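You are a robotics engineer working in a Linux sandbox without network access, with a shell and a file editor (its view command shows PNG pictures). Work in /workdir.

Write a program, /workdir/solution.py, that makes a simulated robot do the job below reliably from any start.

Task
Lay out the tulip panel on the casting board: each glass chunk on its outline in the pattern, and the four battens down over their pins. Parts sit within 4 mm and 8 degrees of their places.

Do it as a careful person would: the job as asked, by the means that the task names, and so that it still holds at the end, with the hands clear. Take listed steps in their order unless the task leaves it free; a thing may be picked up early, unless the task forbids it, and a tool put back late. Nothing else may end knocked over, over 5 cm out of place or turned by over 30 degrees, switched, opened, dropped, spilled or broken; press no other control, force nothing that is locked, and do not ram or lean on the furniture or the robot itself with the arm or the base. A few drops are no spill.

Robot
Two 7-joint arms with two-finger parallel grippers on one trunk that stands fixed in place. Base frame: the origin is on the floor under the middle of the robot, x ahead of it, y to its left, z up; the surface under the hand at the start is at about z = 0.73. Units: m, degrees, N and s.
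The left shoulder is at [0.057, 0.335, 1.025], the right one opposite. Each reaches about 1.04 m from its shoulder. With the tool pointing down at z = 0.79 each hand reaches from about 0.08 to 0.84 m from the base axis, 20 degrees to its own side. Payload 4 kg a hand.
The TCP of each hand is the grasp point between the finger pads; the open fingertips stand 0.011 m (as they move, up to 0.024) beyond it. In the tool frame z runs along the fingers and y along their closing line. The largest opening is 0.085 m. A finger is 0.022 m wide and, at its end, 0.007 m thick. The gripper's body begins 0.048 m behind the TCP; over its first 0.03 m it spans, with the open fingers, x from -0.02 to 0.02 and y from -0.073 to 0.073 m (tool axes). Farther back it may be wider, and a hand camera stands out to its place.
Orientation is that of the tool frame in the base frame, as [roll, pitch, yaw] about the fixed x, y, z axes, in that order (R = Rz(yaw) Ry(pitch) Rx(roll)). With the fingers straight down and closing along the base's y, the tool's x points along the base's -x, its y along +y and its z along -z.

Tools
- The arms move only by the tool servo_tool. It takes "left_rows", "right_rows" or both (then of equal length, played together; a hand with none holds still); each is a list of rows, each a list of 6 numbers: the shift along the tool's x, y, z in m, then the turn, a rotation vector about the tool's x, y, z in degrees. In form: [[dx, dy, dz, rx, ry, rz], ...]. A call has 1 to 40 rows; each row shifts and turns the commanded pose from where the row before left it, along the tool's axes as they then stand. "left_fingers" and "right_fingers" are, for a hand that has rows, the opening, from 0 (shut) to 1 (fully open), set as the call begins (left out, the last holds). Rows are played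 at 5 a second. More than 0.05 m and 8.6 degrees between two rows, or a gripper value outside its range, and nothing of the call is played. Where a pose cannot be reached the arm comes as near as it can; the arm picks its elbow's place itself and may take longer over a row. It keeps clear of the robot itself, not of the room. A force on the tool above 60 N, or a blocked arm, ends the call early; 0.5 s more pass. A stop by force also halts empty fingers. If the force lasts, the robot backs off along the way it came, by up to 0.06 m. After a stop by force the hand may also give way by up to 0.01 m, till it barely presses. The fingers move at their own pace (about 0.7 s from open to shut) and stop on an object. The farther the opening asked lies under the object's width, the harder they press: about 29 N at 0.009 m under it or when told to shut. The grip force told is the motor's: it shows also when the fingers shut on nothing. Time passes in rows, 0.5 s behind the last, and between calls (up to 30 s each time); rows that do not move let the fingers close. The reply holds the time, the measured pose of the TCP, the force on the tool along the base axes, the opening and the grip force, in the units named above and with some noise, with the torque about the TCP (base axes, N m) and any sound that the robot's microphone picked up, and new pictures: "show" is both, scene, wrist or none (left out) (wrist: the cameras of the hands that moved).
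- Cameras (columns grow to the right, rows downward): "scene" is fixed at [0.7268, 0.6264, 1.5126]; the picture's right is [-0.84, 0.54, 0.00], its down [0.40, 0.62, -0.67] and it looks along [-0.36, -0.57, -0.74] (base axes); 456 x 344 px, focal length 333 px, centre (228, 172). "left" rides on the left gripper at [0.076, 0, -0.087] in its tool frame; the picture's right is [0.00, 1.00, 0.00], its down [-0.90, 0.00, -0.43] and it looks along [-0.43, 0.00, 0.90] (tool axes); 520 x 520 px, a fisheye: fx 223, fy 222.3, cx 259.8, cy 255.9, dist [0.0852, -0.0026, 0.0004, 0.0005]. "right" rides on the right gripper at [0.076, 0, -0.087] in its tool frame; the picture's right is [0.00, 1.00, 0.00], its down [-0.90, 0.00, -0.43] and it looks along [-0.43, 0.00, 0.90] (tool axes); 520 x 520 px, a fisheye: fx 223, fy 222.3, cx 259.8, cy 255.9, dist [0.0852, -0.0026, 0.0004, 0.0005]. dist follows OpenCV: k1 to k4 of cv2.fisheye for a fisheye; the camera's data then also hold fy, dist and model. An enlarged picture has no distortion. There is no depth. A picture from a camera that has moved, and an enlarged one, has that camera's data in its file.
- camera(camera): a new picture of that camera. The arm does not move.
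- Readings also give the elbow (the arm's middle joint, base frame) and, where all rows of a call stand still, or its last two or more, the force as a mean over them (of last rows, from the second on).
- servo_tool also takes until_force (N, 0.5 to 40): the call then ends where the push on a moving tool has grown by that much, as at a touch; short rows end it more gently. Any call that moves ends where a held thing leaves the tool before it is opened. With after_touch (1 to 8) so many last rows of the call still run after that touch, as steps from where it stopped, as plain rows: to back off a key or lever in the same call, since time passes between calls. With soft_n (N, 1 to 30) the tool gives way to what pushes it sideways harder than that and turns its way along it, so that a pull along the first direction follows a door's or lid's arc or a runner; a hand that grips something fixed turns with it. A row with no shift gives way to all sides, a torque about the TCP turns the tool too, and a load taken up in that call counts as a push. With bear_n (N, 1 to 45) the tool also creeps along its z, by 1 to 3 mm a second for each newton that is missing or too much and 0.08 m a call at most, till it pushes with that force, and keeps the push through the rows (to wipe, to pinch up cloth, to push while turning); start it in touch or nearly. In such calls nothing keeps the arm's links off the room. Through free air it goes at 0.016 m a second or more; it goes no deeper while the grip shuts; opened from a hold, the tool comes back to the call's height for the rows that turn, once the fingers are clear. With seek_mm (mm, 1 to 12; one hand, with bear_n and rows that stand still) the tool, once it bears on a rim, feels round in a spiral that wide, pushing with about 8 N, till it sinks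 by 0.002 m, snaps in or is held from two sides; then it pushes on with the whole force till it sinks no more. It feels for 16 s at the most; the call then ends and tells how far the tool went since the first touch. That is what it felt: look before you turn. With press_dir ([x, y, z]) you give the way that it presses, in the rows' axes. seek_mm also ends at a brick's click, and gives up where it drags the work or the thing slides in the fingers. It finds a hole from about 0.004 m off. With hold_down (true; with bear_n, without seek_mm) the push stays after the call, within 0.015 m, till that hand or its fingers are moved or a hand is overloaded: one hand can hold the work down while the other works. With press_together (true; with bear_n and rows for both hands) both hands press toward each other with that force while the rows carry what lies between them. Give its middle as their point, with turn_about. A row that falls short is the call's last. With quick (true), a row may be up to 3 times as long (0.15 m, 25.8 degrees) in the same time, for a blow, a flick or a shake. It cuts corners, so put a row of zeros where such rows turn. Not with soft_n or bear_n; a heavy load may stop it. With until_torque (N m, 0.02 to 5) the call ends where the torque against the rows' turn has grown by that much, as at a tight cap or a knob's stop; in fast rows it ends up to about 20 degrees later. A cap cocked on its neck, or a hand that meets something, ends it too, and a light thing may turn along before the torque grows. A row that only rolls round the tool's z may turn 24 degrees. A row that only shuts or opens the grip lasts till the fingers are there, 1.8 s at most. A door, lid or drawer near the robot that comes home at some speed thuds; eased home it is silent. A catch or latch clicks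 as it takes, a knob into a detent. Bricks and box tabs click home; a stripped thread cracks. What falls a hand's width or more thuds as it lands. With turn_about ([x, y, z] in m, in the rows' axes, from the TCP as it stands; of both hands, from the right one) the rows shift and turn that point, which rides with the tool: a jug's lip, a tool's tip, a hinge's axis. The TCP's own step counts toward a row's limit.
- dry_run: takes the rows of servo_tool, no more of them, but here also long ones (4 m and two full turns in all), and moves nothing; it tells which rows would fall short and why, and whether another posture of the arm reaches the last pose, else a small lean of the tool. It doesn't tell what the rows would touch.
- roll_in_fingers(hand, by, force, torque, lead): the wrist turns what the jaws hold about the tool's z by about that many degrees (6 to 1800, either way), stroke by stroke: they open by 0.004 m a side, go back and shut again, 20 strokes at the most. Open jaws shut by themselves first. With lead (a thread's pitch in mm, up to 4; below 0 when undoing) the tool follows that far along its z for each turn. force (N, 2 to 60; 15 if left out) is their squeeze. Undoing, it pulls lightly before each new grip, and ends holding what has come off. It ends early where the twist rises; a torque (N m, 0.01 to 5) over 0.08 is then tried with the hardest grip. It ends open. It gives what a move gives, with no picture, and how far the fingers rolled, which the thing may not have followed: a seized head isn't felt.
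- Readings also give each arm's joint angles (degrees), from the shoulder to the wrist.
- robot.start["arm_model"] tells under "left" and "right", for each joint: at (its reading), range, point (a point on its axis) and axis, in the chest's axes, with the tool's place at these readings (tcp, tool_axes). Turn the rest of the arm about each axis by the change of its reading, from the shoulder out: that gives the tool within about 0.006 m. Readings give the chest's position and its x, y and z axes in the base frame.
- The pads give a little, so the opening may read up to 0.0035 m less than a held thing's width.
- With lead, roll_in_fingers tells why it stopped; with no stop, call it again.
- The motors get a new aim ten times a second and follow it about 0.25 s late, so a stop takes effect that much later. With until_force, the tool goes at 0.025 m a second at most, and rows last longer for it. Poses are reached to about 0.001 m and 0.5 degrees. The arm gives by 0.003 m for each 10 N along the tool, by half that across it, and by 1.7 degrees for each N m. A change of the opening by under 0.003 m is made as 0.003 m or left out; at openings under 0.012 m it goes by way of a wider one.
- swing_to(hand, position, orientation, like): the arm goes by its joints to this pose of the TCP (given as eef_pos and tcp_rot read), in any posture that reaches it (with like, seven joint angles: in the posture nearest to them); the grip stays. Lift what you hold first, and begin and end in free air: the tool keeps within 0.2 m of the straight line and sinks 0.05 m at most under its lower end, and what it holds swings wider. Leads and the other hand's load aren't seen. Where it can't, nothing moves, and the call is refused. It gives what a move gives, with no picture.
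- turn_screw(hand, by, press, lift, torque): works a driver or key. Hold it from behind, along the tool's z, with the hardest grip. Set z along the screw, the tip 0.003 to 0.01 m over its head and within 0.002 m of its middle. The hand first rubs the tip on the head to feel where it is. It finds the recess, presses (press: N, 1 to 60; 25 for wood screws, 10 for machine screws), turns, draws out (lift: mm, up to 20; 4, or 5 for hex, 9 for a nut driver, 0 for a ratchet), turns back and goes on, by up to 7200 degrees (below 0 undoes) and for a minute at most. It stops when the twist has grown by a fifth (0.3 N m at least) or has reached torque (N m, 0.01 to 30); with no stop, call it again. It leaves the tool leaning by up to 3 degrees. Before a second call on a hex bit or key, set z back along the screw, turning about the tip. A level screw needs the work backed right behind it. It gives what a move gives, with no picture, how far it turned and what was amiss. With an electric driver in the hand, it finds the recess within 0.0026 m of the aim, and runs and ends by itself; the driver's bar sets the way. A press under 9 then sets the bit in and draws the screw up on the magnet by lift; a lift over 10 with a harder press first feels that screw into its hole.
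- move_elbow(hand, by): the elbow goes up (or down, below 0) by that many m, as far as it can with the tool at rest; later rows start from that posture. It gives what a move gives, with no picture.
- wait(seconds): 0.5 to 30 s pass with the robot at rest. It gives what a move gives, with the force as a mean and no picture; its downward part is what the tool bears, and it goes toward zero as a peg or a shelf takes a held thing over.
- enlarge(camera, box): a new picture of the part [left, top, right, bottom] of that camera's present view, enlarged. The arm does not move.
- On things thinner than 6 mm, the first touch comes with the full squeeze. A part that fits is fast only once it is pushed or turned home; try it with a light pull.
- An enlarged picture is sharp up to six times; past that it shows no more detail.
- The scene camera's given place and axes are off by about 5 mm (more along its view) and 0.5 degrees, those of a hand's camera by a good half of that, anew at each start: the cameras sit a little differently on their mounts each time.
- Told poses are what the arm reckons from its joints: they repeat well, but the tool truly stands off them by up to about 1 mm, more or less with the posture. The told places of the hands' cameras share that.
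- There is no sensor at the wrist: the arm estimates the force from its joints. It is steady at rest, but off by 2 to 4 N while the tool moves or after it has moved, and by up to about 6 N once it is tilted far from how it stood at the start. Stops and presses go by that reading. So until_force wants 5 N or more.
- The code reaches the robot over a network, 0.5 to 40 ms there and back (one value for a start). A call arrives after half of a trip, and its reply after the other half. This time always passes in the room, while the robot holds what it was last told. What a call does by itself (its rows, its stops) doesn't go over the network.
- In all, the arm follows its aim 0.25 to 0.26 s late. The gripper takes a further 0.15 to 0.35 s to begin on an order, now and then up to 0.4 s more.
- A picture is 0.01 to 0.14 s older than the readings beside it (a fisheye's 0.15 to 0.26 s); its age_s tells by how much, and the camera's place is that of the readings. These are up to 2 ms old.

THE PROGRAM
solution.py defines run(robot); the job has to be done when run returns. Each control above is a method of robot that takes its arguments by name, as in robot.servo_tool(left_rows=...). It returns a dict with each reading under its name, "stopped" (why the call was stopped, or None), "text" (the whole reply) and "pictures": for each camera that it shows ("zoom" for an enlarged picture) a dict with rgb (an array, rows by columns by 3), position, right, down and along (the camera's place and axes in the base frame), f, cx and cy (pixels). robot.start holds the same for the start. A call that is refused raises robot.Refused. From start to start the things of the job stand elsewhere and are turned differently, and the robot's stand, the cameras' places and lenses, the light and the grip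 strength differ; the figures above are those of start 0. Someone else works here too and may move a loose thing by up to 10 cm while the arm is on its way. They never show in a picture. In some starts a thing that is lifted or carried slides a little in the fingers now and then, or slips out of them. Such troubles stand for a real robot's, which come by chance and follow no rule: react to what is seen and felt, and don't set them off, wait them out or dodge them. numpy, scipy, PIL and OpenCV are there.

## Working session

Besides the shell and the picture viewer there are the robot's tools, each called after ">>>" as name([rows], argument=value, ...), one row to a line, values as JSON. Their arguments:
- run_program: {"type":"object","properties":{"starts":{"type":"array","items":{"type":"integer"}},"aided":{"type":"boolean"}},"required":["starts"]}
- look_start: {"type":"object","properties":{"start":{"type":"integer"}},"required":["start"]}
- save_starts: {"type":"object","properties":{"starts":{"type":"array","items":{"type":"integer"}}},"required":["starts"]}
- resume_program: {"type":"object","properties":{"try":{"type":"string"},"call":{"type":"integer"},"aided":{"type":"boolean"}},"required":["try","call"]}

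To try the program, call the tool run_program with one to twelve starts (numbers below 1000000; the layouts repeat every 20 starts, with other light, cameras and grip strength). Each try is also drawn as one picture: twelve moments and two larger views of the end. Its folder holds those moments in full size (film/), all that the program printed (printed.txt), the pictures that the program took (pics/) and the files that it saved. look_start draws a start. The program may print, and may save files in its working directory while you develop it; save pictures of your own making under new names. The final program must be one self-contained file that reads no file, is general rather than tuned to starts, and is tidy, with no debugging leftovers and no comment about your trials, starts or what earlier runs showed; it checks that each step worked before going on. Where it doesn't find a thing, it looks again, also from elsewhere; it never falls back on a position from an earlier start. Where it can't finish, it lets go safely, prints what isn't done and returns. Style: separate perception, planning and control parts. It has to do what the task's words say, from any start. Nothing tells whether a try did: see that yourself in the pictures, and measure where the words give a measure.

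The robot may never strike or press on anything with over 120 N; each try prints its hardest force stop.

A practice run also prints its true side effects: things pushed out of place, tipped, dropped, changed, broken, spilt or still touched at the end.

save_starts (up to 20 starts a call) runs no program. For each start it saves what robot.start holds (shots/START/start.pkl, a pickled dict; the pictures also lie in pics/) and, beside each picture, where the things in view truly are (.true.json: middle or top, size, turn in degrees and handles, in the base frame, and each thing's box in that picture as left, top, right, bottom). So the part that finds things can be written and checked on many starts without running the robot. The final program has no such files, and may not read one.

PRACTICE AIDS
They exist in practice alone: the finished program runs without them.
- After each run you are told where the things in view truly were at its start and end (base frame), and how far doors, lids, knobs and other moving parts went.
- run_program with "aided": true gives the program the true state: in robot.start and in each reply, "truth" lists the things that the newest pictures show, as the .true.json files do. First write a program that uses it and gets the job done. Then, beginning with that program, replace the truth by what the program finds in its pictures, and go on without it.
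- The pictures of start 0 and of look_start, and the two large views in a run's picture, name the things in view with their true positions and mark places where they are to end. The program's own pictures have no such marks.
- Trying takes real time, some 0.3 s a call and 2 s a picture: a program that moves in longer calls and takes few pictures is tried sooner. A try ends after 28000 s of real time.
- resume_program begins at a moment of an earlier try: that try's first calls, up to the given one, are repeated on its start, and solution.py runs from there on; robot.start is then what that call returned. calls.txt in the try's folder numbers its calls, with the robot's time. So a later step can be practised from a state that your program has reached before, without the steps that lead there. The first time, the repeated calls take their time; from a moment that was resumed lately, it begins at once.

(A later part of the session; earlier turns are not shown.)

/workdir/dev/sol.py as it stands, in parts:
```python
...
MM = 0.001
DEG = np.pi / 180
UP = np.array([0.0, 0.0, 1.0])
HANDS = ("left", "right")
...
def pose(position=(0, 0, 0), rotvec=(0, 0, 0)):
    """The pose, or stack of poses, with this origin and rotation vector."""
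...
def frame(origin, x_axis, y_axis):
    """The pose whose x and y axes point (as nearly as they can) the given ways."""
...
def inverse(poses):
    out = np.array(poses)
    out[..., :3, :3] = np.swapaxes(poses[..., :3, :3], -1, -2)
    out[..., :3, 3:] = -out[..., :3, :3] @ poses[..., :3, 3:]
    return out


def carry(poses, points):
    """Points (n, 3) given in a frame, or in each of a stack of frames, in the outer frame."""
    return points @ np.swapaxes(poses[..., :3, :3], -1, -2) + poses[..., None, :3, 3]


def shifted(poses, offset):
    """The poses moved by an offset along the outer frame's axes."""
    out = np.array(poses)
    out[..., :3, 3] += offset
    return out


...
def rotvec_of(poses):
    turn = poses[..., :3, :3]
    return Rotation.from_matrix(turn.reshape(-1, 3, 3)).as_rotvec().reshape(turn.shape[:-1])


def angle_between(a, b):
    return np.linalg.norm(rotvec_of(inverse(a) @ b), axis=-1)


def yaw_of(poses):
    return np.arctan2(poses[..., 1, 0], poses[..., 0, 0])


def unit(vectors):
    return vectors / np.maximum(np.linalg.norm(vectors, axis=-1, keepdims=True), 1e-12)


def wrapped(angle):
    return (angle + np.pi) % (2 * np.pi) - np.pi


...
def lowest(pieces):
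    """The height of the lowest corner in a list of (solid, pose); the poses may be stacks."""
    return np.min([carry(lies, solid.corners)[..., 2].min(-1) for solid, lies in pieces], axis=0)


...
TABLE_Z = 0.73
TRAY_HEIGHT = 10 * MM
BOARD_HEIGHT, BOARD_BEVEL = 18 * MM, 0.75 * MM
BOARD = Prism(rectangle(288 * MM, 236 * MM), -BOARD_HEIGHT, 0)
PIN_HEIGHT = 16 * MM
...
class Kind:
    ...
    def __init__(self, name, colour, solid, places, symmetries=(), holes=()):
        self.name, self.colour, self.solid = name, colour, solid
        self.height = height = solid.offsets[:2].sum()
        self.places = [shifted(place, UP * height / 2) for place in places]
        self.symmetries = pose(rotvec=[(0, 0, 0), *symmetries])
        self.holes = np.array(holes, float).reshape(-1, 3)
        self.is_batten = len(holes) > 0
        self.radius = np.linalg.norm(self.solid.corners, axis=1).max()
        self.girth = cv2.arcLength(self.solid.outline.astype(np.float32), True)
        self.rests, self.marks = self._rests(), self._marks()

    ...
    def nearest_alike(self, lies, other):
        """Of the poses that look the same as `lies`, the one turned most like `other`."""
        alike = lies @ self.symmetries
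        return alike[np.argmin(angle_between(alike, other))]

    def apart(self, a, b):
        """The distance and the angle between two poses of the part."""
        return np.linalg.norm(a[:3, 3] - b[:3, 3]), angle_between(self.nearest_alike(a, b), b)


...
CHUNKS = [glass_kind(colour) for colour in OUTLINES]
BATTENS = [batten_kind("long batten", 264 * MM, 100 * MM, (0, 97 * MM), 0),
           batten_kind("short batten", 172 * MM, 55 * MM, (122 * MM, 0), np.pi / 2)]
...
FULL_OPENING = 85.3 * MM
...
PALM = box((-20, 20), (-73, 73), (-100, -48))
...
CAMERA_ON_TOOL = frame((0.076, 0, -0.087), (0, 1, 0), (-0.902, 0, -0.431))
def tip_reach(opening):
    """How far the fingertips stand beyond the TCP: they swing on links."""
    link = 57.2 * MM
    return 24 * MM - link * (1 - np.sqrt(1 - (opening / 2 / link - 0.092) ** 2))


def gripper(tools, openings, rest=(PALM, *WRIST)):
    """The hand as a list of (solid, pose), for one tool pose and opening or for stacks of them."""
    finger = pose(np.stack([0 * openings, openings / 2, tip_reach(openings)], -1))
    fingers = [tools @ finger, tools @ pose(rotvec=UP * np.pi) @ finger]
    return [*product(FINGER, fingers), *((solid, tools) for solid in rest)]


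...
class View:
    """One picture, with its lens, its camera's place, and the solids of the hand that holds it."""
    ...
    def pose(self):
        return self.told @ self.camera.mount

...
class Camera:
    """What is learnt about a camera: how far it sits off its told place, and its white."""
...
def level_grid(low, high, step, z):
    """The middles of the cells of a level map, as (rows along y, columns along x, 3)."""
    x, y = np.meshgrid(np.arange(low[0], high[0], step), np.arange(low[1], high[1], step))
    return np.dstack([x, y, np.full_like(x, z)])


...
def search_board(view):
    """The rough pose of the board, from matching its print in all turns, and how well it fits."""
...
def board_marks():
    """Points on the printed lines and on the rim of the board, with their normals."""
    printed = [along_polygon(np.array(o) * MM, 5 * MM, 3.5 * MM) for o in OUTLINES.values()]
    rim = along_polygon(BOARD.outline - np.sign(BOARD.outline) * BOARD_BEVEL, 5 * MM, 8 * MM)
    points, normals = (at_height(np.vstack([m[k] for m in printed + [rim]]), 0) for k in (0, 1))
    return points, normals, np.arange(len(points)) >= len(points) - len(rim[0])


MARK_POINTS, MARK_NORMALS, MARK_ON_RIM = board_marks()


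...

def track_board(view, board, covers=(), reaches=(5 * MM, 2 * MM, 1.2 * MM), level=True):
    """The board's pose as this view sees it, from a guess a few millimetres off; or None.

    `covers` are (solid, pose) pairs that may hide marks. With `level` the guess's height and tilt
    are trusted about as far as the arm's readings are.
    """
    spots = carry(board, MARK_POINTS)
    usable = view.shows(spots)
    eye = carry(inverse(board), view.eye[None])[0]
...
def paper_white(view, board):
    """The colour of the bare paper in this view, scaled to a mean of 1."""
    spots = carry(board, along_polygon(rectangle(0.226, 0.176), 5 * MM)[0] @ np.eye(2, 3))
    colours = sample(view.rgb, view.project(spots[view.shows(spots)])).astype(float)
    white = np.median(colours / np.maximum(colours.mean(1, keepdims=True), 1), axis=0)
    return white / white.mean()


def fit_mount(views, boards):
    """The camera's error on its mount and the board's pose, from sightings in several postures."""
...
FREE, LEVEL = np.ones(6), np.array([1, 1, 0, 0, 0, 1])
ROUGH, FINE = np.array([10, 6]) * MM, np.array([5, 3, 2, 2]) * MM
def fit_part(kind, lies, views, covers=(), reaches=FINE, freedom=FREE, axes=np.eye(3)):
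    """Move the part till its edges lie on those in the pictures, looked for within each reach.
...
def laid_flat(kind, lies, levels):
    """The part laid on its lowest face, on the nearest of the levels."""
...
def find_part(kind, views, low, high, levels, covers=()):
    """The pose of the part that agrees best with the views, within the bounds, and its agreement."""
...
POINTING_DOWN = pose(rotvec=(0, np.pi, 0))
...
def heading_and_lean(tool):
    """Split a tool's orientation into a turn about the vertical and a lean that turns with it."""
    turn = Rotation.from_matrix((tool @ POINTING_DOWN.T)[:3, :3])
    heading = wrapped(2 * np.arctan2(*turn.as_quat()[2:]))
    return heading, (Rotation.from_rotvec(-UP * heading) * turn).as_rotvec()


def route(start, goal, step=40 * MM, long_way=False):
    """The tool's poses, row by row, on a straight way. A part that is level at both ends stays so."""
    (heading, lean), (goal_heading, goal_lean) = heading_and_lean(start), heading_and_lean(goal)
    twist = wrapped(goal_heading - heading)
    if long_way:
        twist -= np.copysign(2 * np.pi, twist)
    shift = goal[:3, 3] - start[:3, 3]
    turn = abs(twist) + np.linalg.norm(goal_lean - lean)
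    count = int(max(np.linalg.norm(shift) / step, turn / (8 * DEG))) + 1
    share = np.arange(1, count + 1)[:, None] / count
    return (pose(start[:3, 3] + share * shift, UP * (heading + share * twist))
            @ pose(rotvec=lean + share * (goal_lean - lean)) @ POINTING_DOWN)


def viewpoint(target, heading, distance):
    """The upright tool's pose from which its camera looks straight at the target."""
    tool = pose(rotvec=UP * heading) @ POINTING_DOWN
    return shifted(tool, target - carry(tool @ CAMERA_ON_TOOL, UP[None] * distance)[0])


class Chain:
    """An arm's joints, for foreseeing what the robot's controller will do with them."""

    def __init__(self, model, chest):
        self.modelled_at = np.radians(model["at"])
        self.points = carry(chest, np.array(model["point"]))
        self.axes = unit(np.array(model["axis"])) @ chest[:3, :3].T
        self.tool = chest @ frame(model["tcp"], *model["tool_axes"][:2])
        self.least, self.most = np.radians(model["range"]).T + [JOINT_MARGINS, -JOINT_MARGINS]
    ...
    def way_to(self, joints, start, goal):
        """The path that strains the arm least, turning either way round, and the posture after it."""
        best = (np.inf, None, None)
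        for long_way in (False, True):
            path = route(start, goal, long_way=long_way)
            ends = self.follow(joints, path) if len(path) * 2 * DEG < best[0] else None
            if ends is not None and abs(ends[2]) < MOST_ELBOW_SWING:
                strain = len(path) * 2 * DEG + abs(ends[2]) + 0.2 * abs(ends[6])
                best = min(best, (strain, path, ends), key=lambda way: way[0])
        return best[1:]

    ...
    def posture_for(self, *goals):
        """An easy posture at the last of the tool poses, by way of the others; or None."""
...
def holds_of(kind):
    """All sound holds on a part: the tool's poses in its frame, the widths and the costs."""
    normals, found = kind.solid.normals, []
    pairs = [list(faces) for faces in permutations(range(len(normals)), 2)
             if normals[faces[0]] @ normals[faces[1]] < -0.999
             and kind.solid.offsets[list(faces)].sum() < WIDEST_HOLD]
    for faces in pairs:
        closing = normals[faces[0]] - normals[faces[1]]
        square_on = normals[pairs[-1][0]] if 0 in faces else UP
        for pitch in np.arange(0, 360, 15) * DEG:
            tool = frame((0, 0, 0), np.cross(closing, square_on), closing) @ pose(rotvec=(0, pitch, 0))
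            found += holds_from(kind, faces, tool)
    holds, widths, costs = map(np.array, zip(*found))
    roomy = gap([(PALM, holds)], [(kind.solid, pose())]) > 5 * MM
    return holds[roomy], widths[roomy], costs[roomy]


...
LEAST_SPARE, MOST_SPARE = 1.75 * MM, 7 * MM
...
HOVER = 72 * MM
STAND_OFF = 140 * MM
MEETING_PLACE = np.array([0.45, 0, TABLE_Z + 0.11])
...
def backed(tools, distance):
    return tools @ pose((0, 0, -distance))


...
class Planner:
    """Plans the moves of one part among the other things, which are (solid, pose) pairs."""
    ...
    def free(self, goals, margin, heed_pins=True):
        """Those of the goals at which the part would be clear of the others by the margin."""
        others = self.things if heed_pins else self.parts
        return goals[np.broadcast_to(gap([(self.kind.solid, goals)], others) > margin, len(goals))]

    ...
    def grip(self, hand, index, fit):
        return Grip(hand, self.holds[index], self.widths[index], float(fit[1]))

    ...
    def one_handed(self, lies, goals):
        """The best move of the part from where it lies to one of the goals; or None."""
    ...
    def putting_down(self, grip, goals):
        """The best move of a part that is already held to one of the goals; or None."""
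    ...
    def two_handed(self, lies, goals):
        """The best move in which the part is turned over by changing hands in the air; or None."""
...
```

```bash
cd /workdir; cat > src/c_track.py <<'EOF'


# ---- What is known of the table -------------------------------------------------------

LEVELS = TABLE_Z + np.array([0, TRAY_HEIGHT, BOARD_HEIGHT])
FOUND, CONFIRMED = 0.35, 0.3


@dataclass(eq=False)
class Part:
    """One of the panel's parts. `lies` is None while it is held or has not been found."""
    kind: Kind
    lies: np.ndarray = None
    last_seen: np.ndarray = None
    tries: int = 0
    passed_over: int = 0


class Bench:
    """The board's pose and the parts' poses, kept up to date from pictures."""

    def __init__(self):
        self.board = pose()
        self.parts = [Part(kind) for kind in CHUNKS + BATTENS for _ in kind.places]
        self.level_spots = []  # Off the board, where a part has been seen lying flat.

    def others(self, part=None):
        return [(other.kind.solid, other.lies) for other in self.parts
                if other is not part and other.lies is not None]

    def is_on_board(self, lies):
        return BOARD.distance(carry(inverse(self.board), lies[None, :3, 3]) * (1, 1, 0)) < MM

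    def homes(self, kind):
        return np.array([self.board @ place @ turn for place in kind.places for turn in kind.symmetries])

    def is_home(self, part, distance, angle):
        return part.lies is not None and any(
            (np.array(part.kind.apart(part.lies, self.board @ place)) < (distance, angle)).all()
            for place in part.kind.places)

    def move_board(self, board):
        """Take a new pose of the board; what lies on it has moved with it."""
        for part in self.parts:
            if part.lies is not None and self.is_on_board(part.lies):
                part.lies = board @ inverse(self.board) @ part.lies
        self.board = board

    def follow_board(self, view, covers=()):
        """Bring the board's pose up to date from a view; False if it isn't where it was."""
        board = track_board(view, self.board, [*self.others(), *covers])
        if board is not None:
            self.move_board(pose(board[:3, 3], UP * yaw_of(board)))
            view.board = self.board
        return board is not None

    def confirm(self, part, views):
        """Whether the part is seen about where it was; if so, its place is brought up to date."""
        covers = self.others(part)
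        lies = fit_part(part.kind, part.lies, views, covers, FINE, LEVEL)
        distance, angle = part.kind.apart(lies, part.lies)
        is_there = (distance < 6 * MM and angle < 10 * DEG
                    and agreement(part.kind, lies, views, covers) > CONFIRMED)
        if is_there:
            part.lies = lies
        return is_there

    def find(self, part, views, centre, reach):
        """Look for the part anew within reach of the centre; whether it was found."""
        lies, score = find_part(part.kind, views, centre[:2] - reach, centre[:2] + reach, LEVELS,
                                self.others(part))
        part.lies = lies if score > FOUND else None
        if part.lies is not None:
            part.last_seen = lies[:3, 3]
            if lies[2, 2] > np.cos(DEG) and not self.is_on_board(lies):
                self.level_spots.append(lies[:3, 3] - UP * part.kind.height / 2)
        return part.lies is not None

    def revise(self, views, centre, reach):
        """Check the parts believed to be near the centre, then look there for all that are missing."""
        for part in self.parts:
            is_near = part.lies is not None and np.linalg.norm(part.lies[:3, 3] - centre) < 0.7 * reach
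            if is_near and not self.confirm(part, views):
                part.lies = None
        for part in self.parts:
            if part.lies is None:
                self.find(part, views, centre, reach)
EOF
python - <<'EOF'
p='/workdir/src/d_motion.py'; s=open(p).read()
s=s.replace("def route(start, goal, step=40 * MM, long_way=False):","def route(start, goal, step=35 * MM, long_way=False):")
a=s.index('def viewpoint('); b=s.index('class Chain')
s=s[:a]+'''def route_by(start, *legs):
    """The tool's poses along straight legs, each given as (goal, length of a row)."""
    starts = [start, *(goal for goal, _ in legs)]
    return np.concatenate([route(begin, *leg) for begin, leg in zip(starts, legs)])


def viewpoint(chain, target, heading, distance):
    """A tool pose in the arm's reach from which its camera looks straight at the target; or None.

    The tool is upright and has the given heading, as nearly as the arm allows.
    """
    sideways = unit(np.cross(UP, target - chain.shoulder))
    for lean, twist in product((0, 14, -14, 28, -28), (0, 25, -25)):
        tool = pose(rotvec=sideways * lean * DEG) @ pose(rotvec=UP * (heading + twist * DEG))
        tool = tool @ POINTING_DOWN
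        tool = shifted(tool, target - carry(tool @ CAMERA_ON_TOOL, UP[None] * distance)[0])
        if chain.posture_for(tool) is not None:
            return tool
    return None


'''+s[b:]
s=s.replace("len(path) * 2 * DEG","len(path) * 2 * DEG")
open(p,'w').write(s)

p='/workdir/src/a_model.py'; s=open(p).read()
s=s.replace("""        self.girth = cv2.arcLength(self.solid.outline.astype(np.float32), True)
""","""        sides = np.roll(solid.outline, -1, 0) - solid.outline
        self.lengthwise = unit(np.r_[max(sides, key=np.linalg.norm), 0])
""")
open(p,'w').write(s)
p='/workdir/src/e_plan.py'; s=open(p).read()
s=s.replace("square_on = normals[pairs[-1][0]] if 0 in faces else UP","square_on = kind.lengthwise if 0 in faces else UP")
open(p,'w').write(s)
EOF
cat > src/f_control.py <<'EOF'


# ======================================================================================
# Control
# ======================================================================================

SAFE_Z = TABLE_Z + 60 * MM
SWING_Z = TABLE_Z + 0.22
TOUCH_FORCE, SEATING_FORCE = 8, 14


class Trouble(Exception):
    """A step did not go as planned. The job answers by looking again and planning anew."""


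class Hand:
    """One arm with its gripper and its camera."""

    def __init__(self, robot, name):
        self.robot, self.name = robot, name
        start = robot.start
        chest = frame(start["chest position"], *start["chest axes"][:2])
        self.chain = Chain(start["arm_model"][name], chest)
        self.camera = Camera()
        self.side = 1 if name == "left" else -1
        self.part = self.grip = None  # What the hand holds, and how.
        self._read(start)

    def _read(self, reply):
        turn = Rotation.from_euler("xyz", reply[f"{self.name}_tcp_rot"], degrees=True)
        self.tool = pose(reply[f"{self.name}_eef_pos"], turn.as_rotvec())
        self.joints = np.radians(reply[f"{self.name}_joint angles"])
        self.width = reply[f"{self.name}_grip_width"]
        if self.part is not None and self.width < self.grip.width - 5 * MM:
            part, self.part = self.part, None
            part.last_seen = np.r_[self.tool[:2, 3], part.last_seen[2]]
            raise Trouble(f"the {part.kind.name} slipped out of the fingers")

    @property
    def heading(self):
        return heading_and_lean(self.tool)[0]

    def load(self, tools):
        """What the hand holds, as a list of (solid, pose), with the tool at these poses."""
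        return [] if self.part is None else [(self.part.kind.solid, tools @ inverse(self.grip.hold))]

    def lifted(self, tools):
        """The tool poses, raised till the hand and its load clear all that lies on the table."""
        pieces = gripper(tools, self.width) + gripper(tools, 0.0, ()) + self.load(tools)
        return shifted(tools, np.maximum(0, SAFE_Z - lowest(pieces))[..., None] * UP)

    def is_at(self, goal, within=3 * MM):
        return (np.linalg.norm(goal[:3, 3] - self.tool[:3, 3]) < within
                and angle_between(goal, self.tool) < 2 * DEG)

    def play(self, path, opening=None, **options):
        """Send the tool along the poses; gives the reason if the robot stopped early."""
        steps = inverse(np.array([self.tool, *path[:-1]])) @ path
        rows = np.hstack([steps[:, :3, 3], rotvec_of(steps) / DEG]).round(6).tolist()
        if opening is not None:
            options[f"{self.name}_fingers"] = float(np.clip(opening / FULL_OPENING, 0, 1))
        for first in range(0, len(rows), 40):
            reply = self.robot.servo_tool(**{f"{self.name}_rows": rows[first:first + 40]}, **options)
            self._read(reply)
            if reply["stopped"]:
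                return reply["stopped"]
        return None

    def open_to(self, opening):
        self.play([self.tool], opening)

    def rise(self):
        top = self.lifted(self.tool)
        if not self.is_at(top):
            self.play(route(self.tool, top, 15 * MM))

    def back_off(self, distance):
        self.play(route(self.tool, backed(self.tool, distance), 15 * MM))

    def travel(self, goal, opening=None):
        """Rise clear of the work and go to the goal, or to the lowest safe place above it."""
        self.rise()
        goal = self.lifted(goal)
        path, _ = self.chain.way_to(self.joints, self.tool, goal)
        if path is not None:
            stopped = self.play([*self.lifted(path), goal], opening)
            if self.is_at(goal):
                return
            if stopped and "force" in stopped:
                raise Trouble(f"the {self.name} hand was stopped: {stopped}")
        self._swing(goal)
        stopped = self.play([*route(self.tool, goal), goal], opening)
        if not self.is_at(goal):
            raise Trouble(f"the {self.name} hand did not get there: {stopped}")

    def _swing(self, goal):
        """Rise, and take an easy posture high above the goal."""
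        start, end = (shifted(tool, UP * max(0, SWING_Z - tool[2, 3])) for tool in (self.tool, goal))
        posture = self.chain.posture_for(goal, end)
        if posture is None:
            raise Trouble(f"the {self.name} hand can't reach that far")
        self.play(route(self.tool, start))
        turn = Rotation.from_matrix(end[:3, :3]).as_euler("xyz", degrees=True)
        try:
            self._read(self.robot.swing_to(hand=self.name, position=end[:3, 3].tolist(),
                                           orientation=turn.tolist(),
                                           like=np.degrees(posture).tolist()))
        except self.robot.Refused as refusal:
            raise Trouble(f"the {self.name} arm can't swing there: {refusal}") from None

    def rest(self):
        """Withdraw to the arm's own side, clear of the work and of the other arm."""
        place = np.array([0.38, 0.52 * self.side, TABLE_Z + 0.3])
        if np.linalg.norm(self.tool[:3, 3] - place) > 30 * MM:
            heading = self.heading if abs(self.heading) > 60 * DEG else np.pi
            self.travel(pose(place, UP * heading) @ POINTING_DOWN)

    def take(self, part, grip, lies):
        """From straight behind it, feel the way to the grip on the part, and shut the fingers."""
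        tool = lies @ grip.hold
        distance = np.linalg.norm(tool[:3, 3] - self.tool[:3, 3])
        path = route_by(self.tool, (backed(tool, 0.7 * distance), 10 * MM), (tool, 4 * MM), (tool, MM))
        self.play(path, until_force=TOUCH_FORCE)
        if self.is_at(tool, 2 * MM):
            self.open_to(0)
            if -4 * MM < self.width - grip.width < 2 * MM:
                self.part, self.grip, part.lies = part, grip, None
                return
            self.open_to(grip.opening)
        self.back_off(distance)
        raise Trouble(f"the {self.name} hand did not get hold of the {part.kind.name}")

    def lower(self, goal, aside=np.zeros(3), force=TOUCH_FORCE):
        """Feel down till the load bears; gives how far above its goal it then is.

        Till just above the pins the load keeps `aside` of its goal.
        """
        tool = goal @ self.grip.hold
        above = shifted(tool, UP * (PIN_HEIGHT + 4 * MM))
        path = route_by(self.tool, (self.lifted(shifted(tool, aside)), 10 * MM),
                        (shifted(above, aside), 5 * MM), (above, 2 * MM), (above, MM),
                        (shifted(tool, UP * -4 * MM), 1.6 * MM))
        self.play(path, until_force=force)
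        return self.tool[2, 3] - tool[2, 3]

    def let_go(self, opening):
        """Open the fingers; the part is then taken to lie where the hand had it."""
        part, self.part = self.part, None
        part.lies = self.tool @ inverse(self.grip.hold)
        part.last_seen = part.lies[:3, 3]
        self.open_to(opening)

    def look(self, half_size=None):
        """A new picture: the middle of the camera's view enlarged, or all of it."""
        if half_size is None:
            picture = self.robot.camera(camera=self.name)["pictures"][self.name]
        else:
            part = [260 - half_size, 256 - half_size, 260 + half_size, 256 + half_size]
            picture = self.robot.enlarge(camera=self.name, box=part)["pictures"]["zoom"]
        return View(picture, self.camera, gripper(self.tool, self.width, [PALM]))
EOF
cat > src/g_job.py <<'EOF'


# ======================================================================================
# The job
# ======================================================================================

GOOD, ALLOWED = (2.5 * MM, 4 * DEG), (4 * MM, 8 * DEG)
MOST_TRIES = 7
SURVEY_REACH = 0.24


class Job:
    """Lays out the panel: looks, plans one move, makes it, and checks it."""

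    def __init__(self, robot):
        self.robot = robot
        self.hands = {name: Hand(robot, name) for name in HANDS}
        self.chains = {name: hand.chain for name, hand in self.hands.items()}
        self.bench = Bench()

    # ---- Looking

    def use(self, name):
        """The named hand, with the other one out of its way."""
        for other in self.hands.values():
            if other.name != name:
                other.rest()
        return self.hands[name]

    def nearer_hand(self, point):
        return self.use("left" if point[1] > 0 else "right")

    def look(self, hand, half_size=None):
        view = hand.look(half_size)
        view.board = self.bench.board
        return view

    def look_at(self, hand, target, headings, distance, half_size):
        """Views of the target from those of the headings that the arm can take."""
        views, headings = [], list(headings)
        while headings:
            heading = min(headings, key=lambda h: abs(wrapped(h - hand.heading)))
            headings.remove(heading)
            tool = viewpoint(hand.chain, target, heading, distance)
            if tool is not None:
                hand.travel(tool, FULL_OPENING)
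                views.append(self.look(hand, half_size))
        return views

    def calibrate(self, hand):
        """Learn how the hand's camera sits and what it takes for white, from views of the board."""
        sightings = []
        for heading in np.array([45, 135, -135, -45]) * DEG * hand.side:
            target = self.bench.board[:3, 3] + 40 * MM * np.array([np.cos(2 * heading + 1),
                                                                   np.sin(3 * heading), 0])
            for view in self.look_at(hand, target, [heading], 0.24, 165):
                board = track_board(view, self.bench.board, self.bench.others(), WIDE_TRACK, False)
                if board is not None:
                    sightings.append((view, board))
        if len(sightings) < 3:
            raise Trouble("the casting board was not seen well")
        hand.camera.mount, self.bench.board = fit_mount(*zip(*sightings))
        hand.camera.white = np.median([paper_white(view, self.bench.board) for view, _ in sightings], 0)

    def find_board(self, hand):
        """Look for the board from above, in more and more places, till its print is made out."""
        for x, y, heading in (*self.bench.board[:2, 3], 180), (0.45, 0, 90), (0.45, 0.15, -90):
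            tool = viewpoint(hand.chain, np.array([x, y, TABLE_Z]), heading * DEG, 0.34)
            if tool is not None:
                hand.travel(tool)
                view = self.look(hand)
                rough = search_board(view)[0]
                covers = [(solid, rough @ inverse(self.bench.board) @ lies)
                          for solid, lies in self.bench.others() if self.bench.is_on_board(lies)]
                board = track_board(view, rough, covers + hand.load(hand.tool), WIDE_TRACK)
                if board is not None:
                    self.bench.move_board(pose(board[:3, 3], UP * yaw_of(board)))
                    return
        raise Trouble("the casting board was not found")

    def survey(self, centre):
        """Look over a stretch of the table from three sides."""
        centre = np.r_[centre[:2], LEVELS[1]]
        hand = self.nearer_hand(centre)
        views = self.look_at(hand, centre, np.array([60, 180, -60]) * DEG, 0.31, 140)
        if views:
            self.bench.revise(views, centre, SURVEY_REACH)

    def search(self, part):
        """Survey where the part was last seen, then farther and farther off, till it is found."""
        near = self.bench.board[:3, 3] if part.last_seen is None else part.last_seen
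        spots = level_grid((0.32, -0.48), (0.7, 0.5), 0.24, LEVELS[1]).reshape(-1, 3)
        for centre in [near, *sorted(spots, key=lambda spot: np.linalg.norm(spot - near))]:
            self.survey(centre)
            if part.lies is not None:
                return
        part.tries = MOST_TRIES
        raise Trouble(f"the {part.kind.name} was not found")

    def study(self, part):
        """Measure the part closely from both its long sides, wherever it may have got to."""
        kind = part.kind
        for _ in range(3):
            if part.lies is None:
                self.search(part)
            centre, lengthwise = part.lies[:3, 3], part.lies[:3, :3] @ kind.lengthwise
            headings = np.arctan2(lengthwise[1], lengthwise[0]) + np.array([90, -90]) * DEG
            views = self.look_at(self.nearer_hand(centre), centre, headings,
                                 0.16 + 0.55 * kind.radius, 140 if kind.is_batten else 115)
            if (self.bench.find(part, views, centre, 0.06 + kind.radius)
                    and np.linalg.norm(part.lies[:3, 3] - centre) < 30 * MM):
                return
        raise Trouble(f"the {kind.name} could not be measured")

    # ---- Moving parts

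    def planner(self, part):
        return Planner(part.kind, self.bench.others(part), self.bench.board, self.chains)

    def parking(self, planner, near):
        """Free, level poses for the planner's part, at the few spots nearest to a point."""
        turns = pose(rotvec=np.arange(0, 360, 30)[:, None] * DEG * UP)
        spots = sorted(self.bench.level_spots, key=lambda spot: np.linalg.norm(spot - near))
        goals = np.array([shifted(turn, spot + UP * planner.kind.height / 2)
                          for spot in spots for turn in turns])
        return planner.free(goals, 12 * MM)[:48]

    def pick(self, part, grip):
        """Hover over the part, see that it is still there, and take it."""
        hand = self.use(grip.hand)
        hand.travel(backed(part.lies @ grip.hold, HOVER), grip.opening)
        if not self.bench.confirm(part, [self.look(hand, None if part.kind.is_batten else 130)]):
            raise Trouble(f"the {part.kind.name} is no longer where it was")
        hand.take(part, grip, part.lies)

    def hand_over(self, move):
        """Pass the part from one hand to the other, which takes it by two other faces."""
        giver, taker = self.hands[move.take.hand], self.hands[move.put.hand]
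        part = giver.part
        giver.rise()
        giver.play(route(giver.tool, shifted(giver.tool, UP * (move.meeting[2, 3] - SAFE_Z))))
        giver.travel(move.meeting @ move.take.hold)
        taker.travel(backed(move.meeting @ move.put.hold, STAND_OFF), move.put.width + 2 * MOST_SPARE)
        self.look(taker, 130)
        taker.take(part, move.put, giver.tool @ inverse(move.take.hold))
        giver.let_go(move.take.width + 2 * MOST_SPARE)
        part.lies = None
        giver.back_off(STAND_OFF)
        giver.rest()

    def put_home(self, hand, move):
        """Hover over the part's place, take a new bearing on the board, and lower the part."""
        kind = hand.part.kind
        on_board = inverse(self.planned_board) @ move.goal
        aside = np.zeros(3)
        for _ in range(4):
            hand.travel(self.bench.board @ on_board @ hand.grip.hold)
            if not self.bench.follow_board(self.look(hand), hand.load(hand.tool)):
                self.find_board(hand)
                continue
            goal = self.bench.board @ on_board
            if kind.is_batten:
                aside = 2.5 * MM * unit((goal[:3, 3] - self.bench.board[:3, 3]) * (1, 1, 0))
            if hand.lower(goal, aside, SEATING_FORCE if kind.is_batten else TOUCH_FORCE) < 2.5 * MM:
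                hand.let_go(move.put.opening)
                return
            if not kind.is_batten:
                break
        raise Trouble(f"the {kind.name} would not go down in its place")

    def put_aside(self, hand, move):
        hand.travel(move.goal @ hand.grip.hold)
        hand.lower(move.goal)
        hand.let_go(move.put.opening)

    def check(self, hand, part):
        """Look at a part that has just been let go in its place."""
        part.lies = laid_flat(part.kind, part.lies, LEVELS[2:])
        views = self.look_at(hand, part.lies[:3, 3], [hand.heading], 0.2 + 0.4 * part.kind.radius, 150)
        if not (views and self.bench.follow_board(views[0]) and self.bench.confirm(part, views)):
            self.study(part)

    def lay(self, part):
        """Bring the part to its place, or to a spot from which that is easier."""
        self.study(part)
        if self.bench.is_home(part, *GOOD):
            return
        planner = self.planner(part)
        self.planned_board = self.bench.board
        homes = planner.free(self.bench.homes(part.kind), -2 * MM, heed_pins=False)
        for goals in (homes, self.parking(planner, MEETING_PLACE)) if len(homes) else ():
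            move = planner.one_handed(part.lies, goals) or planner.two_handed(part.lies, goals)
            if move is not None:
                break
        else:
            part.passed_over += 1
            raise Trouble(f"no way was found to move the {part.kind.name}")
        self.pick(part, move.take)
        if move.meeting is not None:
            self.hand_over(move)
        hand = self.hands[move.put.hand]
        if goals is homes:
            self.put_home(hand, move)
            self.check(hand, part)
        else:
            self.put_aside(hand, move)

    def empty_hands(self):
        """Put down whatever a hand still holds, at a free spot."""
        for name, hand in self.hands.items():
            if hand.part is not None:
                self.use(name)
                planner = self.planner(hand.part)
                move = planner.putting_down(hand.grip, self.parking(planner, hand.tool[:3, 3]))
                if move is not None:
                    self.put_aside(hand, move)

    # ---- The whole

    def prepare(self):
        self.bench.board = search_board(View(self.robot.start["pictures"]["scene"], Camera()))[0]
        for name in HANDS[::-1]:
            hand = self.use(name)
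            try:
                self.calibrate(hand)
            except Trouble:
                self.find_board(hand)
                self.calibrate(hand)
            self.survey(self.bench.board[:3, 3] + (0, 0.3 * hand.side, 0))

    def next_part(self, parts):
        """Chunks come before battens, and short battens before the long ones that flank them."""
        due = [part for part in parts if part.tries < MOST_TRIES and not self.bench.is_home(part, *GOOD)]
        return min(due, default=None, key=lambda part: (part.kind.is_batten, part.passed_over,
                                                        part.kind.is_batten * part.kind.radius))

    def inspect(self, parts):
        """Look over the whole board from two sides and bring all that lies on it up to date."""
        hand = self.nearer_hand(self.bench.board[:3, 3])
        headings = yaw_of(self.bench.board) + np.array([90, -90]) * DEG
        views = self.look_at(hand, self.bench.board[:3, 3], headings, 0.26, 140)
        if not all([self.bench.follow_board(view) for view in views]):
            self.find_board(hand)
        for part in parts:
            if self.bench.is_home(part, *ALLOWED) and not self.bench.confirm(part, views):
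                self.study(part)

    def lay_all(self, parts):
        for _ in range(4):
            while (part := self.next_part(parts)) is not None:
                part.tries += 1
                try:
                    self.lay(part)
                except Trouble as trouble:
                    print(f"Trying again: {trouble}.")
                    self.empty_hands()
            self.inspect(parts)
            if self.next_part(parts) is None:
                return

    def do(self):
        self.prepare()
        self.lay_all([part for part in self.bench.parts if not part.kind.is_batten])
        self.lay_all(self.bench.parts)


def run(robot):
    job = Job(robot)
    try:
        job.do()
    except Trouble as trouble:
        print(f"Stopping: {trouble}.")
    job.empty_hands()
    for hand in job.hands.values():
        hand.rest()
    left = [part.kind.name for part in job.bench.parts if not job.bench.is_home(part, *ALLOWED)]
    print(f"Not done: {', '.join(left)}." if left else "The panel is laid out.")
EOF
python - <<'EOF'
p='/workdir/src/b_view.py'; s=open(p).read()
s=s.replace("def track_board(view, board, covers=(), reaches=(5 * MM, 2 * MM, 1.2 * MM), level=True):","""NEAR_TRACK, WIDE_TRACK = np.array([5, 2, 1.2]) * MM, np.array([12, 8, 4, 2, 1.2]) * MM


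def track_board(view, board, covers=(), reaches=NEAR_TRACK, level=True):""")
s=s.replace("MARK_POINTS, MARK_NORMALS, MARK_ON_RIM = board_marks()\n","MARK_POINTS, MARK_NORMALS, MARK_ON_RIM = board_marks()\n")
open(p,'w').write(s)
EOF
cat > dev/wrap.py <<'EOF'
"""Development wrapper: logs what the program does (and the truth in aided runs) to log.txt / views/."""
import os,pickle,time,traceback,copy,sys
import numpy as np, cv2
np.set_printoptions(precision=1,suppress=True,linewidth=200)
def wrap(S,robot,entry=None):
    cv2.setNumThreads(1)
    os.makedirs('views',exist_ok=True); F=open('log.txt','w',buffering=1); t0=time.time()
    st=dict(n=0,calls=0,truth={},time=0.0,job=None,stack=[])
    def log(*a): print(f"{time.time()-t0:5.0f} r{st['time']:4.0f} c{st['calls']:<3}",*a,file=F)
    def note_truth(r):
        T=r.get('truth')
        if not T: return
        if isinstance(T,dict): T=[t for v in T.values() for t in v]
        st['now']=T
    note_truth(robot.start); st.setdefault('now',[])
    KIND={k.colour+' glass chunk':k for k in S.CHUNKS}; KIND.update({k.name:k for k in S.BATTENS})
    def bbmid(k,P):
        o=k.solid.outline; mid=(o.min(0)+o.max(0))/2; return S.carry(P,np.array([[*mid,0]]))[0]
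    def vs(k,P):
        if P is None: return 'None'
        s=f"at{(P[:3,3]*1000).round().astype(int)} t{np.degrees(np.arccos(np.clip(P[2,2],-1,1))):.0f}"
        ts=[t for t in st['now'] if KIND.get(t['name']) is k]
        if not ts: return s
        t=min(ts,key=lambda t:np.linalg.norm(bbmid(k,P)-t['centre']))
        A=k.nearest_alike(P,S.pose(t['centre'],[0,0,np.radians(t['yaw'])]))
        return s+f"/{t['tilt']} err{(bbmid(k,A)-t['centre'])*1000} y{np.degrees(S.wrapped(S.yaw_of(A)-np.radians(t['yaw']))):.0f}"
    def bvs(B):
        ts=[t for t in st['now'] if t['name']=='casting board']
        s=f"{B[:3,3]*1000} y{np.degrees(S.yaw_of(B)):.2f}"
        return s+(f" err{(B[:2,3]-ts[0]['centre'][:2])*1000}" if ts else '')
    class R:
        Refused=robot.Refused; start=robot.start
        def __getattr__(self,name):
            def call(**kw):
                st['calls']+=1; r=getattr(robot,name)(**kw); note_truth(r); st['time']=r.get('time',st['time']); st['last']=r
                if name=='swing_to': log('  swing',kw['hand'])
                if r.get('stopped') and ('as much as was asked' not in r['stopped'] or st['stack'][-1:]!=['lower']): log('  STOP',st['stack'][-1:],r['stopped'][:230])
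                snd=[l for l in r.get('text','').split('\n') if 'sound' in l or 'heard' in l]
                if snd: log('  SOUND',snd)
                return r
            return call
    def patch(cls,name,after=None,before=None):
        f=getattr(cls,name)
        def g(*a,**k):
            b=before(*a,**k) if before else None
            st['stack'].append(name)
            try: r=f(*a,**k)
            except S.Trouble as e:
                if not getattr(e,'logged',0): log('  TROUBLE',name,e); e.logged=1
                raise
            finally: st['stack'].pop()
            if after: after(r,b,*a,**k)
            return r
        setattr(cls,name,g)
    def looked(v,b,job,hand,*a):
        st['n']+=1; v.number=st['n']; w=copy.copy(v); w.cache={}; w.camera=dict(mount=v.camera.mount,white=v.camera.white); w.hand=None
        d=dict(w.__dict__); d['rgb']=cv2.imencode('.png',v.rgb)[1]
        names=[p.kind.name for p in job.bench.parts]
        pickle.dump(dict(view=d,tool=hand.tool,width=hand.width,hand=hand.name,stack=list(st['stack']),truth=st['now'],board=job.bench.board,parts=[(p.kind.name,p.lies) for p in job.bench.parts],
            load=hand.part and (hand.part.kind.name,hand.grip.hold),current=st.get('cur')),open(f"views/{st['n']:03}.pkl",'wb'))
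    patch(S.Job,'look',looked)
    nums=lambda V:'v'+','.join(str(getattr(v,'number','?')) for v in V)
    ag=S.agreement
    def agreement(*a,**k): st['ag']=r=ag(*a,**k); return r
    S.agreement=agreement
    patch(S,'find_part',lambda r,b,k,V,*a,**kw:(r[0] is not None or 'study' in st['stack']) and log('  find',k.name,nums(V),f'{r[1]:.2f}',vs(k,r[0])))
    patch(S.Bench,'confirm',lambda r,b,B,p,V:log('  confirm' if r else '  NOT confirmed',p.kind.name,nums(V),f"{st['ag']:.2f}",'moved',(p.lies-b)[:3,3]*1000,vs(p.kind,p.lies),
        ('home %.1f %.1f'%min((d*1000,np.degrees(a)) for d,a in [p.kind.apart(p.lies,B.board@pl) for pl in p.kind.places]) if B.is_on_board(p.lies) else '')),lambda B,p,V:p.lies)
    patch(S.Bench,'follow_board',lambda r,b,B,v,*a:log('  board' if r else '  NO board',nums([v]),bvs(B.board)))
    patch(S.Job,'calibrate',lambda r,b,J,h:log('calibrated',h.name,h.camera.mount[:3,3]*1000,np.degrees(S.rotvec_of(h.camera.mount)).round(2).tolist(),h.camera.white.round(2).tolist(),bvs(J.bench.board)))
    patch(S.Job,'find_board',lambda r,b,J,h:log('FOUND board',bvs(J.bench.board)))
    def start_lay(J,p): st['cur']=p.kind.name; log('LAY',p.kind.name,p.tries)
    patch(S.Job,'lay',None,start_lay)
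    for n in ('survey','search','inspect','empty_hands','hand_over','put_aside'): patch(S.Job,n,None,lambda J,*a,n=n:log(n,*[x for x in a if isinstance(x,np.ndarray)]))
    for n in ('study','pick','put_home','check'): patch(S.Job,n)
    def lean(T): return round(np.degrees(np.arccos(-T[2,2].clip(-1,1))))
    def gd(k,g,at):
        tip=S.carry(g.hold,S.UP[None]*S.tip_reach(g.width))[0]
        return f'{g.hand[0]} lean{lean(at@g.hold)} spare{(g.opening-g.width)*500:.1f} tip{(tip*1000).round().astype(int)}'
    for n in ('one_handed','two_handed'): patch(S.Planner,n,lambda m,b,P,lies,goals,n=n:log('  '+n,m and gd(P.kind,m.take,lies)+' > '+gd(P.kind,m.put,m.goal)))
    patch(S.Hand,'take',lambda r,b,h,p,g,lies:log('  took',f'w{(h.width-g.width)*1000:.1f}',(S.inverse(lies@g.hold)@h.tool)[:3,3]*1000))
    patch(S.Hand,'lower',lambda r,b,h,goal,*a:log('  lowered',(h.tool-goal@h.grip.hold)[:3,3]*1000,np.degrees(S.rotvec_of(h.tool@S.inverse(goal@h.grip.hold))),'F',np.array(st['last'][h.name+'_ft_force']),bool(st['last']['stopped'])))
    patch(S.Hand,'travel')
    try: (entry or S.run)(R())
    except Exception: log(traceback.format_exc()); raise
    finally: log('END')
EOF
cat > dev/mk.sh <<'EOF'
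#!/bin/bash
# builds the development solution.py: a frozen copy of the sources plus the logging wrapper
cd /workdir; n=sol_$(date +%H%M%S); mkdir -p dev/builds; cat src/*.py > dev/builds/$n.py; cp dev/builds/$n.py dev/sol.py
cat > solution.py <<E2
import sys
sys.path[:0]=['/workdir/dev','/workdir/dev/builds']
import $n as S, wrap
def run(robot): wrap.wrap(S,robot)
E2
python -c "import sys; sys.path.insert(0,'/workdir/dev'); import sol"
EOF
chmod +x dev/mk.sh; dev/mk.sh; ls src
```

```text
a_model.py
b_view.py
c_parts.py
c_track.py
d_motion.py
e_plan.py
f_control.py
g_job.py
```

>>> run_program(starts=[1,0], aided=true)

```text
start 1: the program ran to its end; ended at 2574 s after 796 calls; force stops 0; side effects: none; picture: runs/011_start1/film.png
truly, at the start (base frame, m): casting board middle [0.491, -0.003, 0.747], turned -89.0 degrees; long batten middle [0.488, -0.212, 0.752], turned -178.0 degrees; long batten middle [0.492, -0.312, 0.752], turned -178.0 degrees; short batten middle [0.397, -0.266, 0.752], turned 11.0 degrees; short batten middle [0.487, -0.38, 0.752], turned -164.0 degrees; red glass chunk middle [0.378, 0.328, 0.751], turned 82.0 degrees; pink glass chunk middle [0.579, 0.382, 0.751], turned 120.0 degrees; orange glass chunk middle [0.378, 0.199, 0.751], turned -80.0 degrees; cream glass chunk middle [0.439, 0.25, 0.751], turned 91.0 degrees; green glass chunk middle [0.468, 0.393, 0.751], turned 72.0 degrees; teal glass chunk middle [0.569, 0.273, 0.751], turned -165.0 degrees; yellow glass chunk middle [0.483, 0.295, 0.751], turned -78.0 degrees; blue glass chunk middle [0.588, 0.199, 0.751], turned -99.0 degrees; brown glass chunk middle [0.483, 0.199, 0.751], turned -174.0 degrees; purple glass chunk middle [0.378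, 0.392, 0.751], turned 5.0 degrees; felt board middle [0.483, 0.295, 0.735], turned -90.0 degrees
truly, at the end (base frame, m): casting board middle [0.491, -0.003, 0.747], turned -89.0 degrees; long batten middle [0.607, -0.005, 0.76], turned -91.0 degrees; long batten middle [0.399, -0.004, 0.773], turned -86.0 degrees; short batten middle [0.493, -0.125, 0.76], turned 1.0 degrees; short batten middle [0.489, 0.119, 0.76], turned -179.0 degrees; red glass chunk middle [0.535, -0.004, 0.759], turned -89.0 degrees; pink glass chunk middle [0.537, 0.038, 0.759], turned -91.0 degrees; orange glass chunk middle [0.538, -0.048, 0.759], turned -88.0 degrees; cream glass chunk middle [0.449, -0.004, 0.759], turned -89.0 degrees; green glass chunk middle [0.466, 0.058, 0.759], turned -89.0 degrees; teal glass chunk middle [0.475, -0.062, 0.759], turned -88.0 degrees; yellow glass chunk middle [0.553, -0.091, 0.759], turned -89.0 degrees; blue glass chunk middle [0.534, 0.085, 0.759], turned -89.0 degrees; brown glass chunk middle [0.422, 0.059, 0.759], turned -89.0 degrees; purple glass chunk middle [0.428, -0.069, 0.759], turned -89.0 degrees; felt board middle [0.483, 0.295, 0.735], turned -90.0 degrees
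Trying again: the brown chunk could not be measured.
Trying again: no way was found to move the pink chunk.
Trying again: no way was found to move the orange chunk.
Trying again: the brown chunk could not be measured.
Trying again: the casting board was not found.
Trying again: no way was found to move the pink chunk.
Trying again: no way was found to move the orange chunk.
Trying again: no way was found to move the pink chunk.
Trying again: no way was found to move the orange chunk.
Trying again: no way was found to move the pink chunk.
Trying again: no way was found to move the orange chunk.
Trying again: no way was found to move the pink chunk.
Trying again: no way was found to move the orange chunk.
Trying again: no way was found to move the orange chunk.
Trying again: the brown chunk could not be measured.
Trying again: the brown chunk could not be measured.
Trying again: the brown chunk could not be measured.
Trying again: the casting board was not found.
Trying again: the casting board was not found.
Trying again: the casting board was not found.
Trying again: the left hand did not get hold of the long batten.
Trying again: no way was found to move the long batten.
Stopping: the casting board was not found.
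Not done: pink chunk, brown chunk, long batten.

start 0: the program did not end by itself; ended at 2316 s after 735 calls; force stops 0; side effects: none; picture: runs/011_start0/film.png
truly, at the start (base frame, m): casting board middle [0.429, -0.07, 0.747], turned -94.0 degrees; long batten middle [0.427, -0.271, 0.752], turned 178.0 degrees; long batten middle [0.424, -0.371, 0.752], turned 178.0 degrees; short batten middle [0.425, -0.321, 0.752], turned 178.0 degrees; short batten middle [0.436, -0.44, 0.752], turned -3.0 degrees; red glass chunk middle [0.317, 0.274, 0.751], turned 83.0 degrees; pink glass chunk middle [0.587, 0.384, 0.746], turned -127.0 degrees; orange glass chunk middle [0.318, 0.145, 0.751], turned -79.0 degrees; cream glass chunk middle [0.317, 0.21, 0.751], turned -96.0 degrees; green glass chunk middle [0.416, 0.28, 0.751], turned 37.0 degrees; teal glass chunk middle [0.527, 0.245, 0.751], turned -34.0 degrees; yellow glass chunk middle [0.446, 0.195, 0.751], turned -83.0 degrees; blue glass chunk middle [0.528, 0.148, 0.751], turned -98.0 degrees; brown glass chunk middle [0.389, 0.174, 0.751], turned 90.0 degrees; purple glass chunk middle [0.321, 0.39, 0.748], turned -116.0 degrees; felt board middle [0.422, 0.243, 0.735], turned -89.0 degrees
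truly, at the end (base frame, m): casting board middle [0.429, -0.07, 0.747], turned -94.0 degrees; long batten middle [0.526, -0.077, 0.76], turned -94.0 degrees; long batten middle [0.427, -0.319, 0.752], turned -180.0 degrees; short batten middle [0.421, -0.192, 0.76], turned 176.0 degrees; short batten middle [0.437, 0.052, 0.76], turned -4.0 degrees; red glass chunk middle [0.473, -0.071, 0.759], turned -95.0 degrees; pink glass chunk middle [0.472, -0.03, 0.759], turned -95.0 degrees; orange glass chunk middle [0.469, -0.115, 0.759], turned -94.0 degrees; cream glass chunk middle [0.389, -0.068, 0.759], turned -94.0 degrees; green glass chunk middle [0.409, -0.007, 0.759], turned -94.0 degrees; teal glass chunk middle [0.408, -0.13, 0.759], turned -94.0 degrees; yellow glass chunk middle [0.483, -0.163, 0.759], turned -95.0 degrees; blue glass chunk middle [0.482, 0.014, 0.759], turned -94.0 degrees; brown glass chunk middle [0.366, -0.002, 0.759], turned -94.0 degrees; purple glass chunk middle [0.361, -0.131, 0.759], turned -94.0 degrees; batten board middle [0.424, -0.346, 0.735], turned -92.0 degrees
Trying again: the right hand did not get hold of the yellow chunk.
Trying again: the brown chunk would not go down in its place.
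Trying again: no way was found to move the pink chunk.
Trying again: no way was found to move the pink chunk.
Trying again: no way was found to move the pink chunk.
Trying again: no way was found to move the pink chunk.
Trying again: no way was found to move the pink chunk.
Trying again: the right hand did not get hold of the short batten.
Trying again: the long batten would not go down in its place.
Trying again: the long batten would not go down in its place.
Trying again: the long batten would not go down in its place.
Trying again: the long batten would not go down in its place.
Trying again: the long batten would not go down in its place.
Trying again: the long batten would not go down in its place.
Trying again: the long batten would not go down in its place.
Trying again: the long batten would not go down in its place.
Trying again: the long batten would not go down in its place.
```

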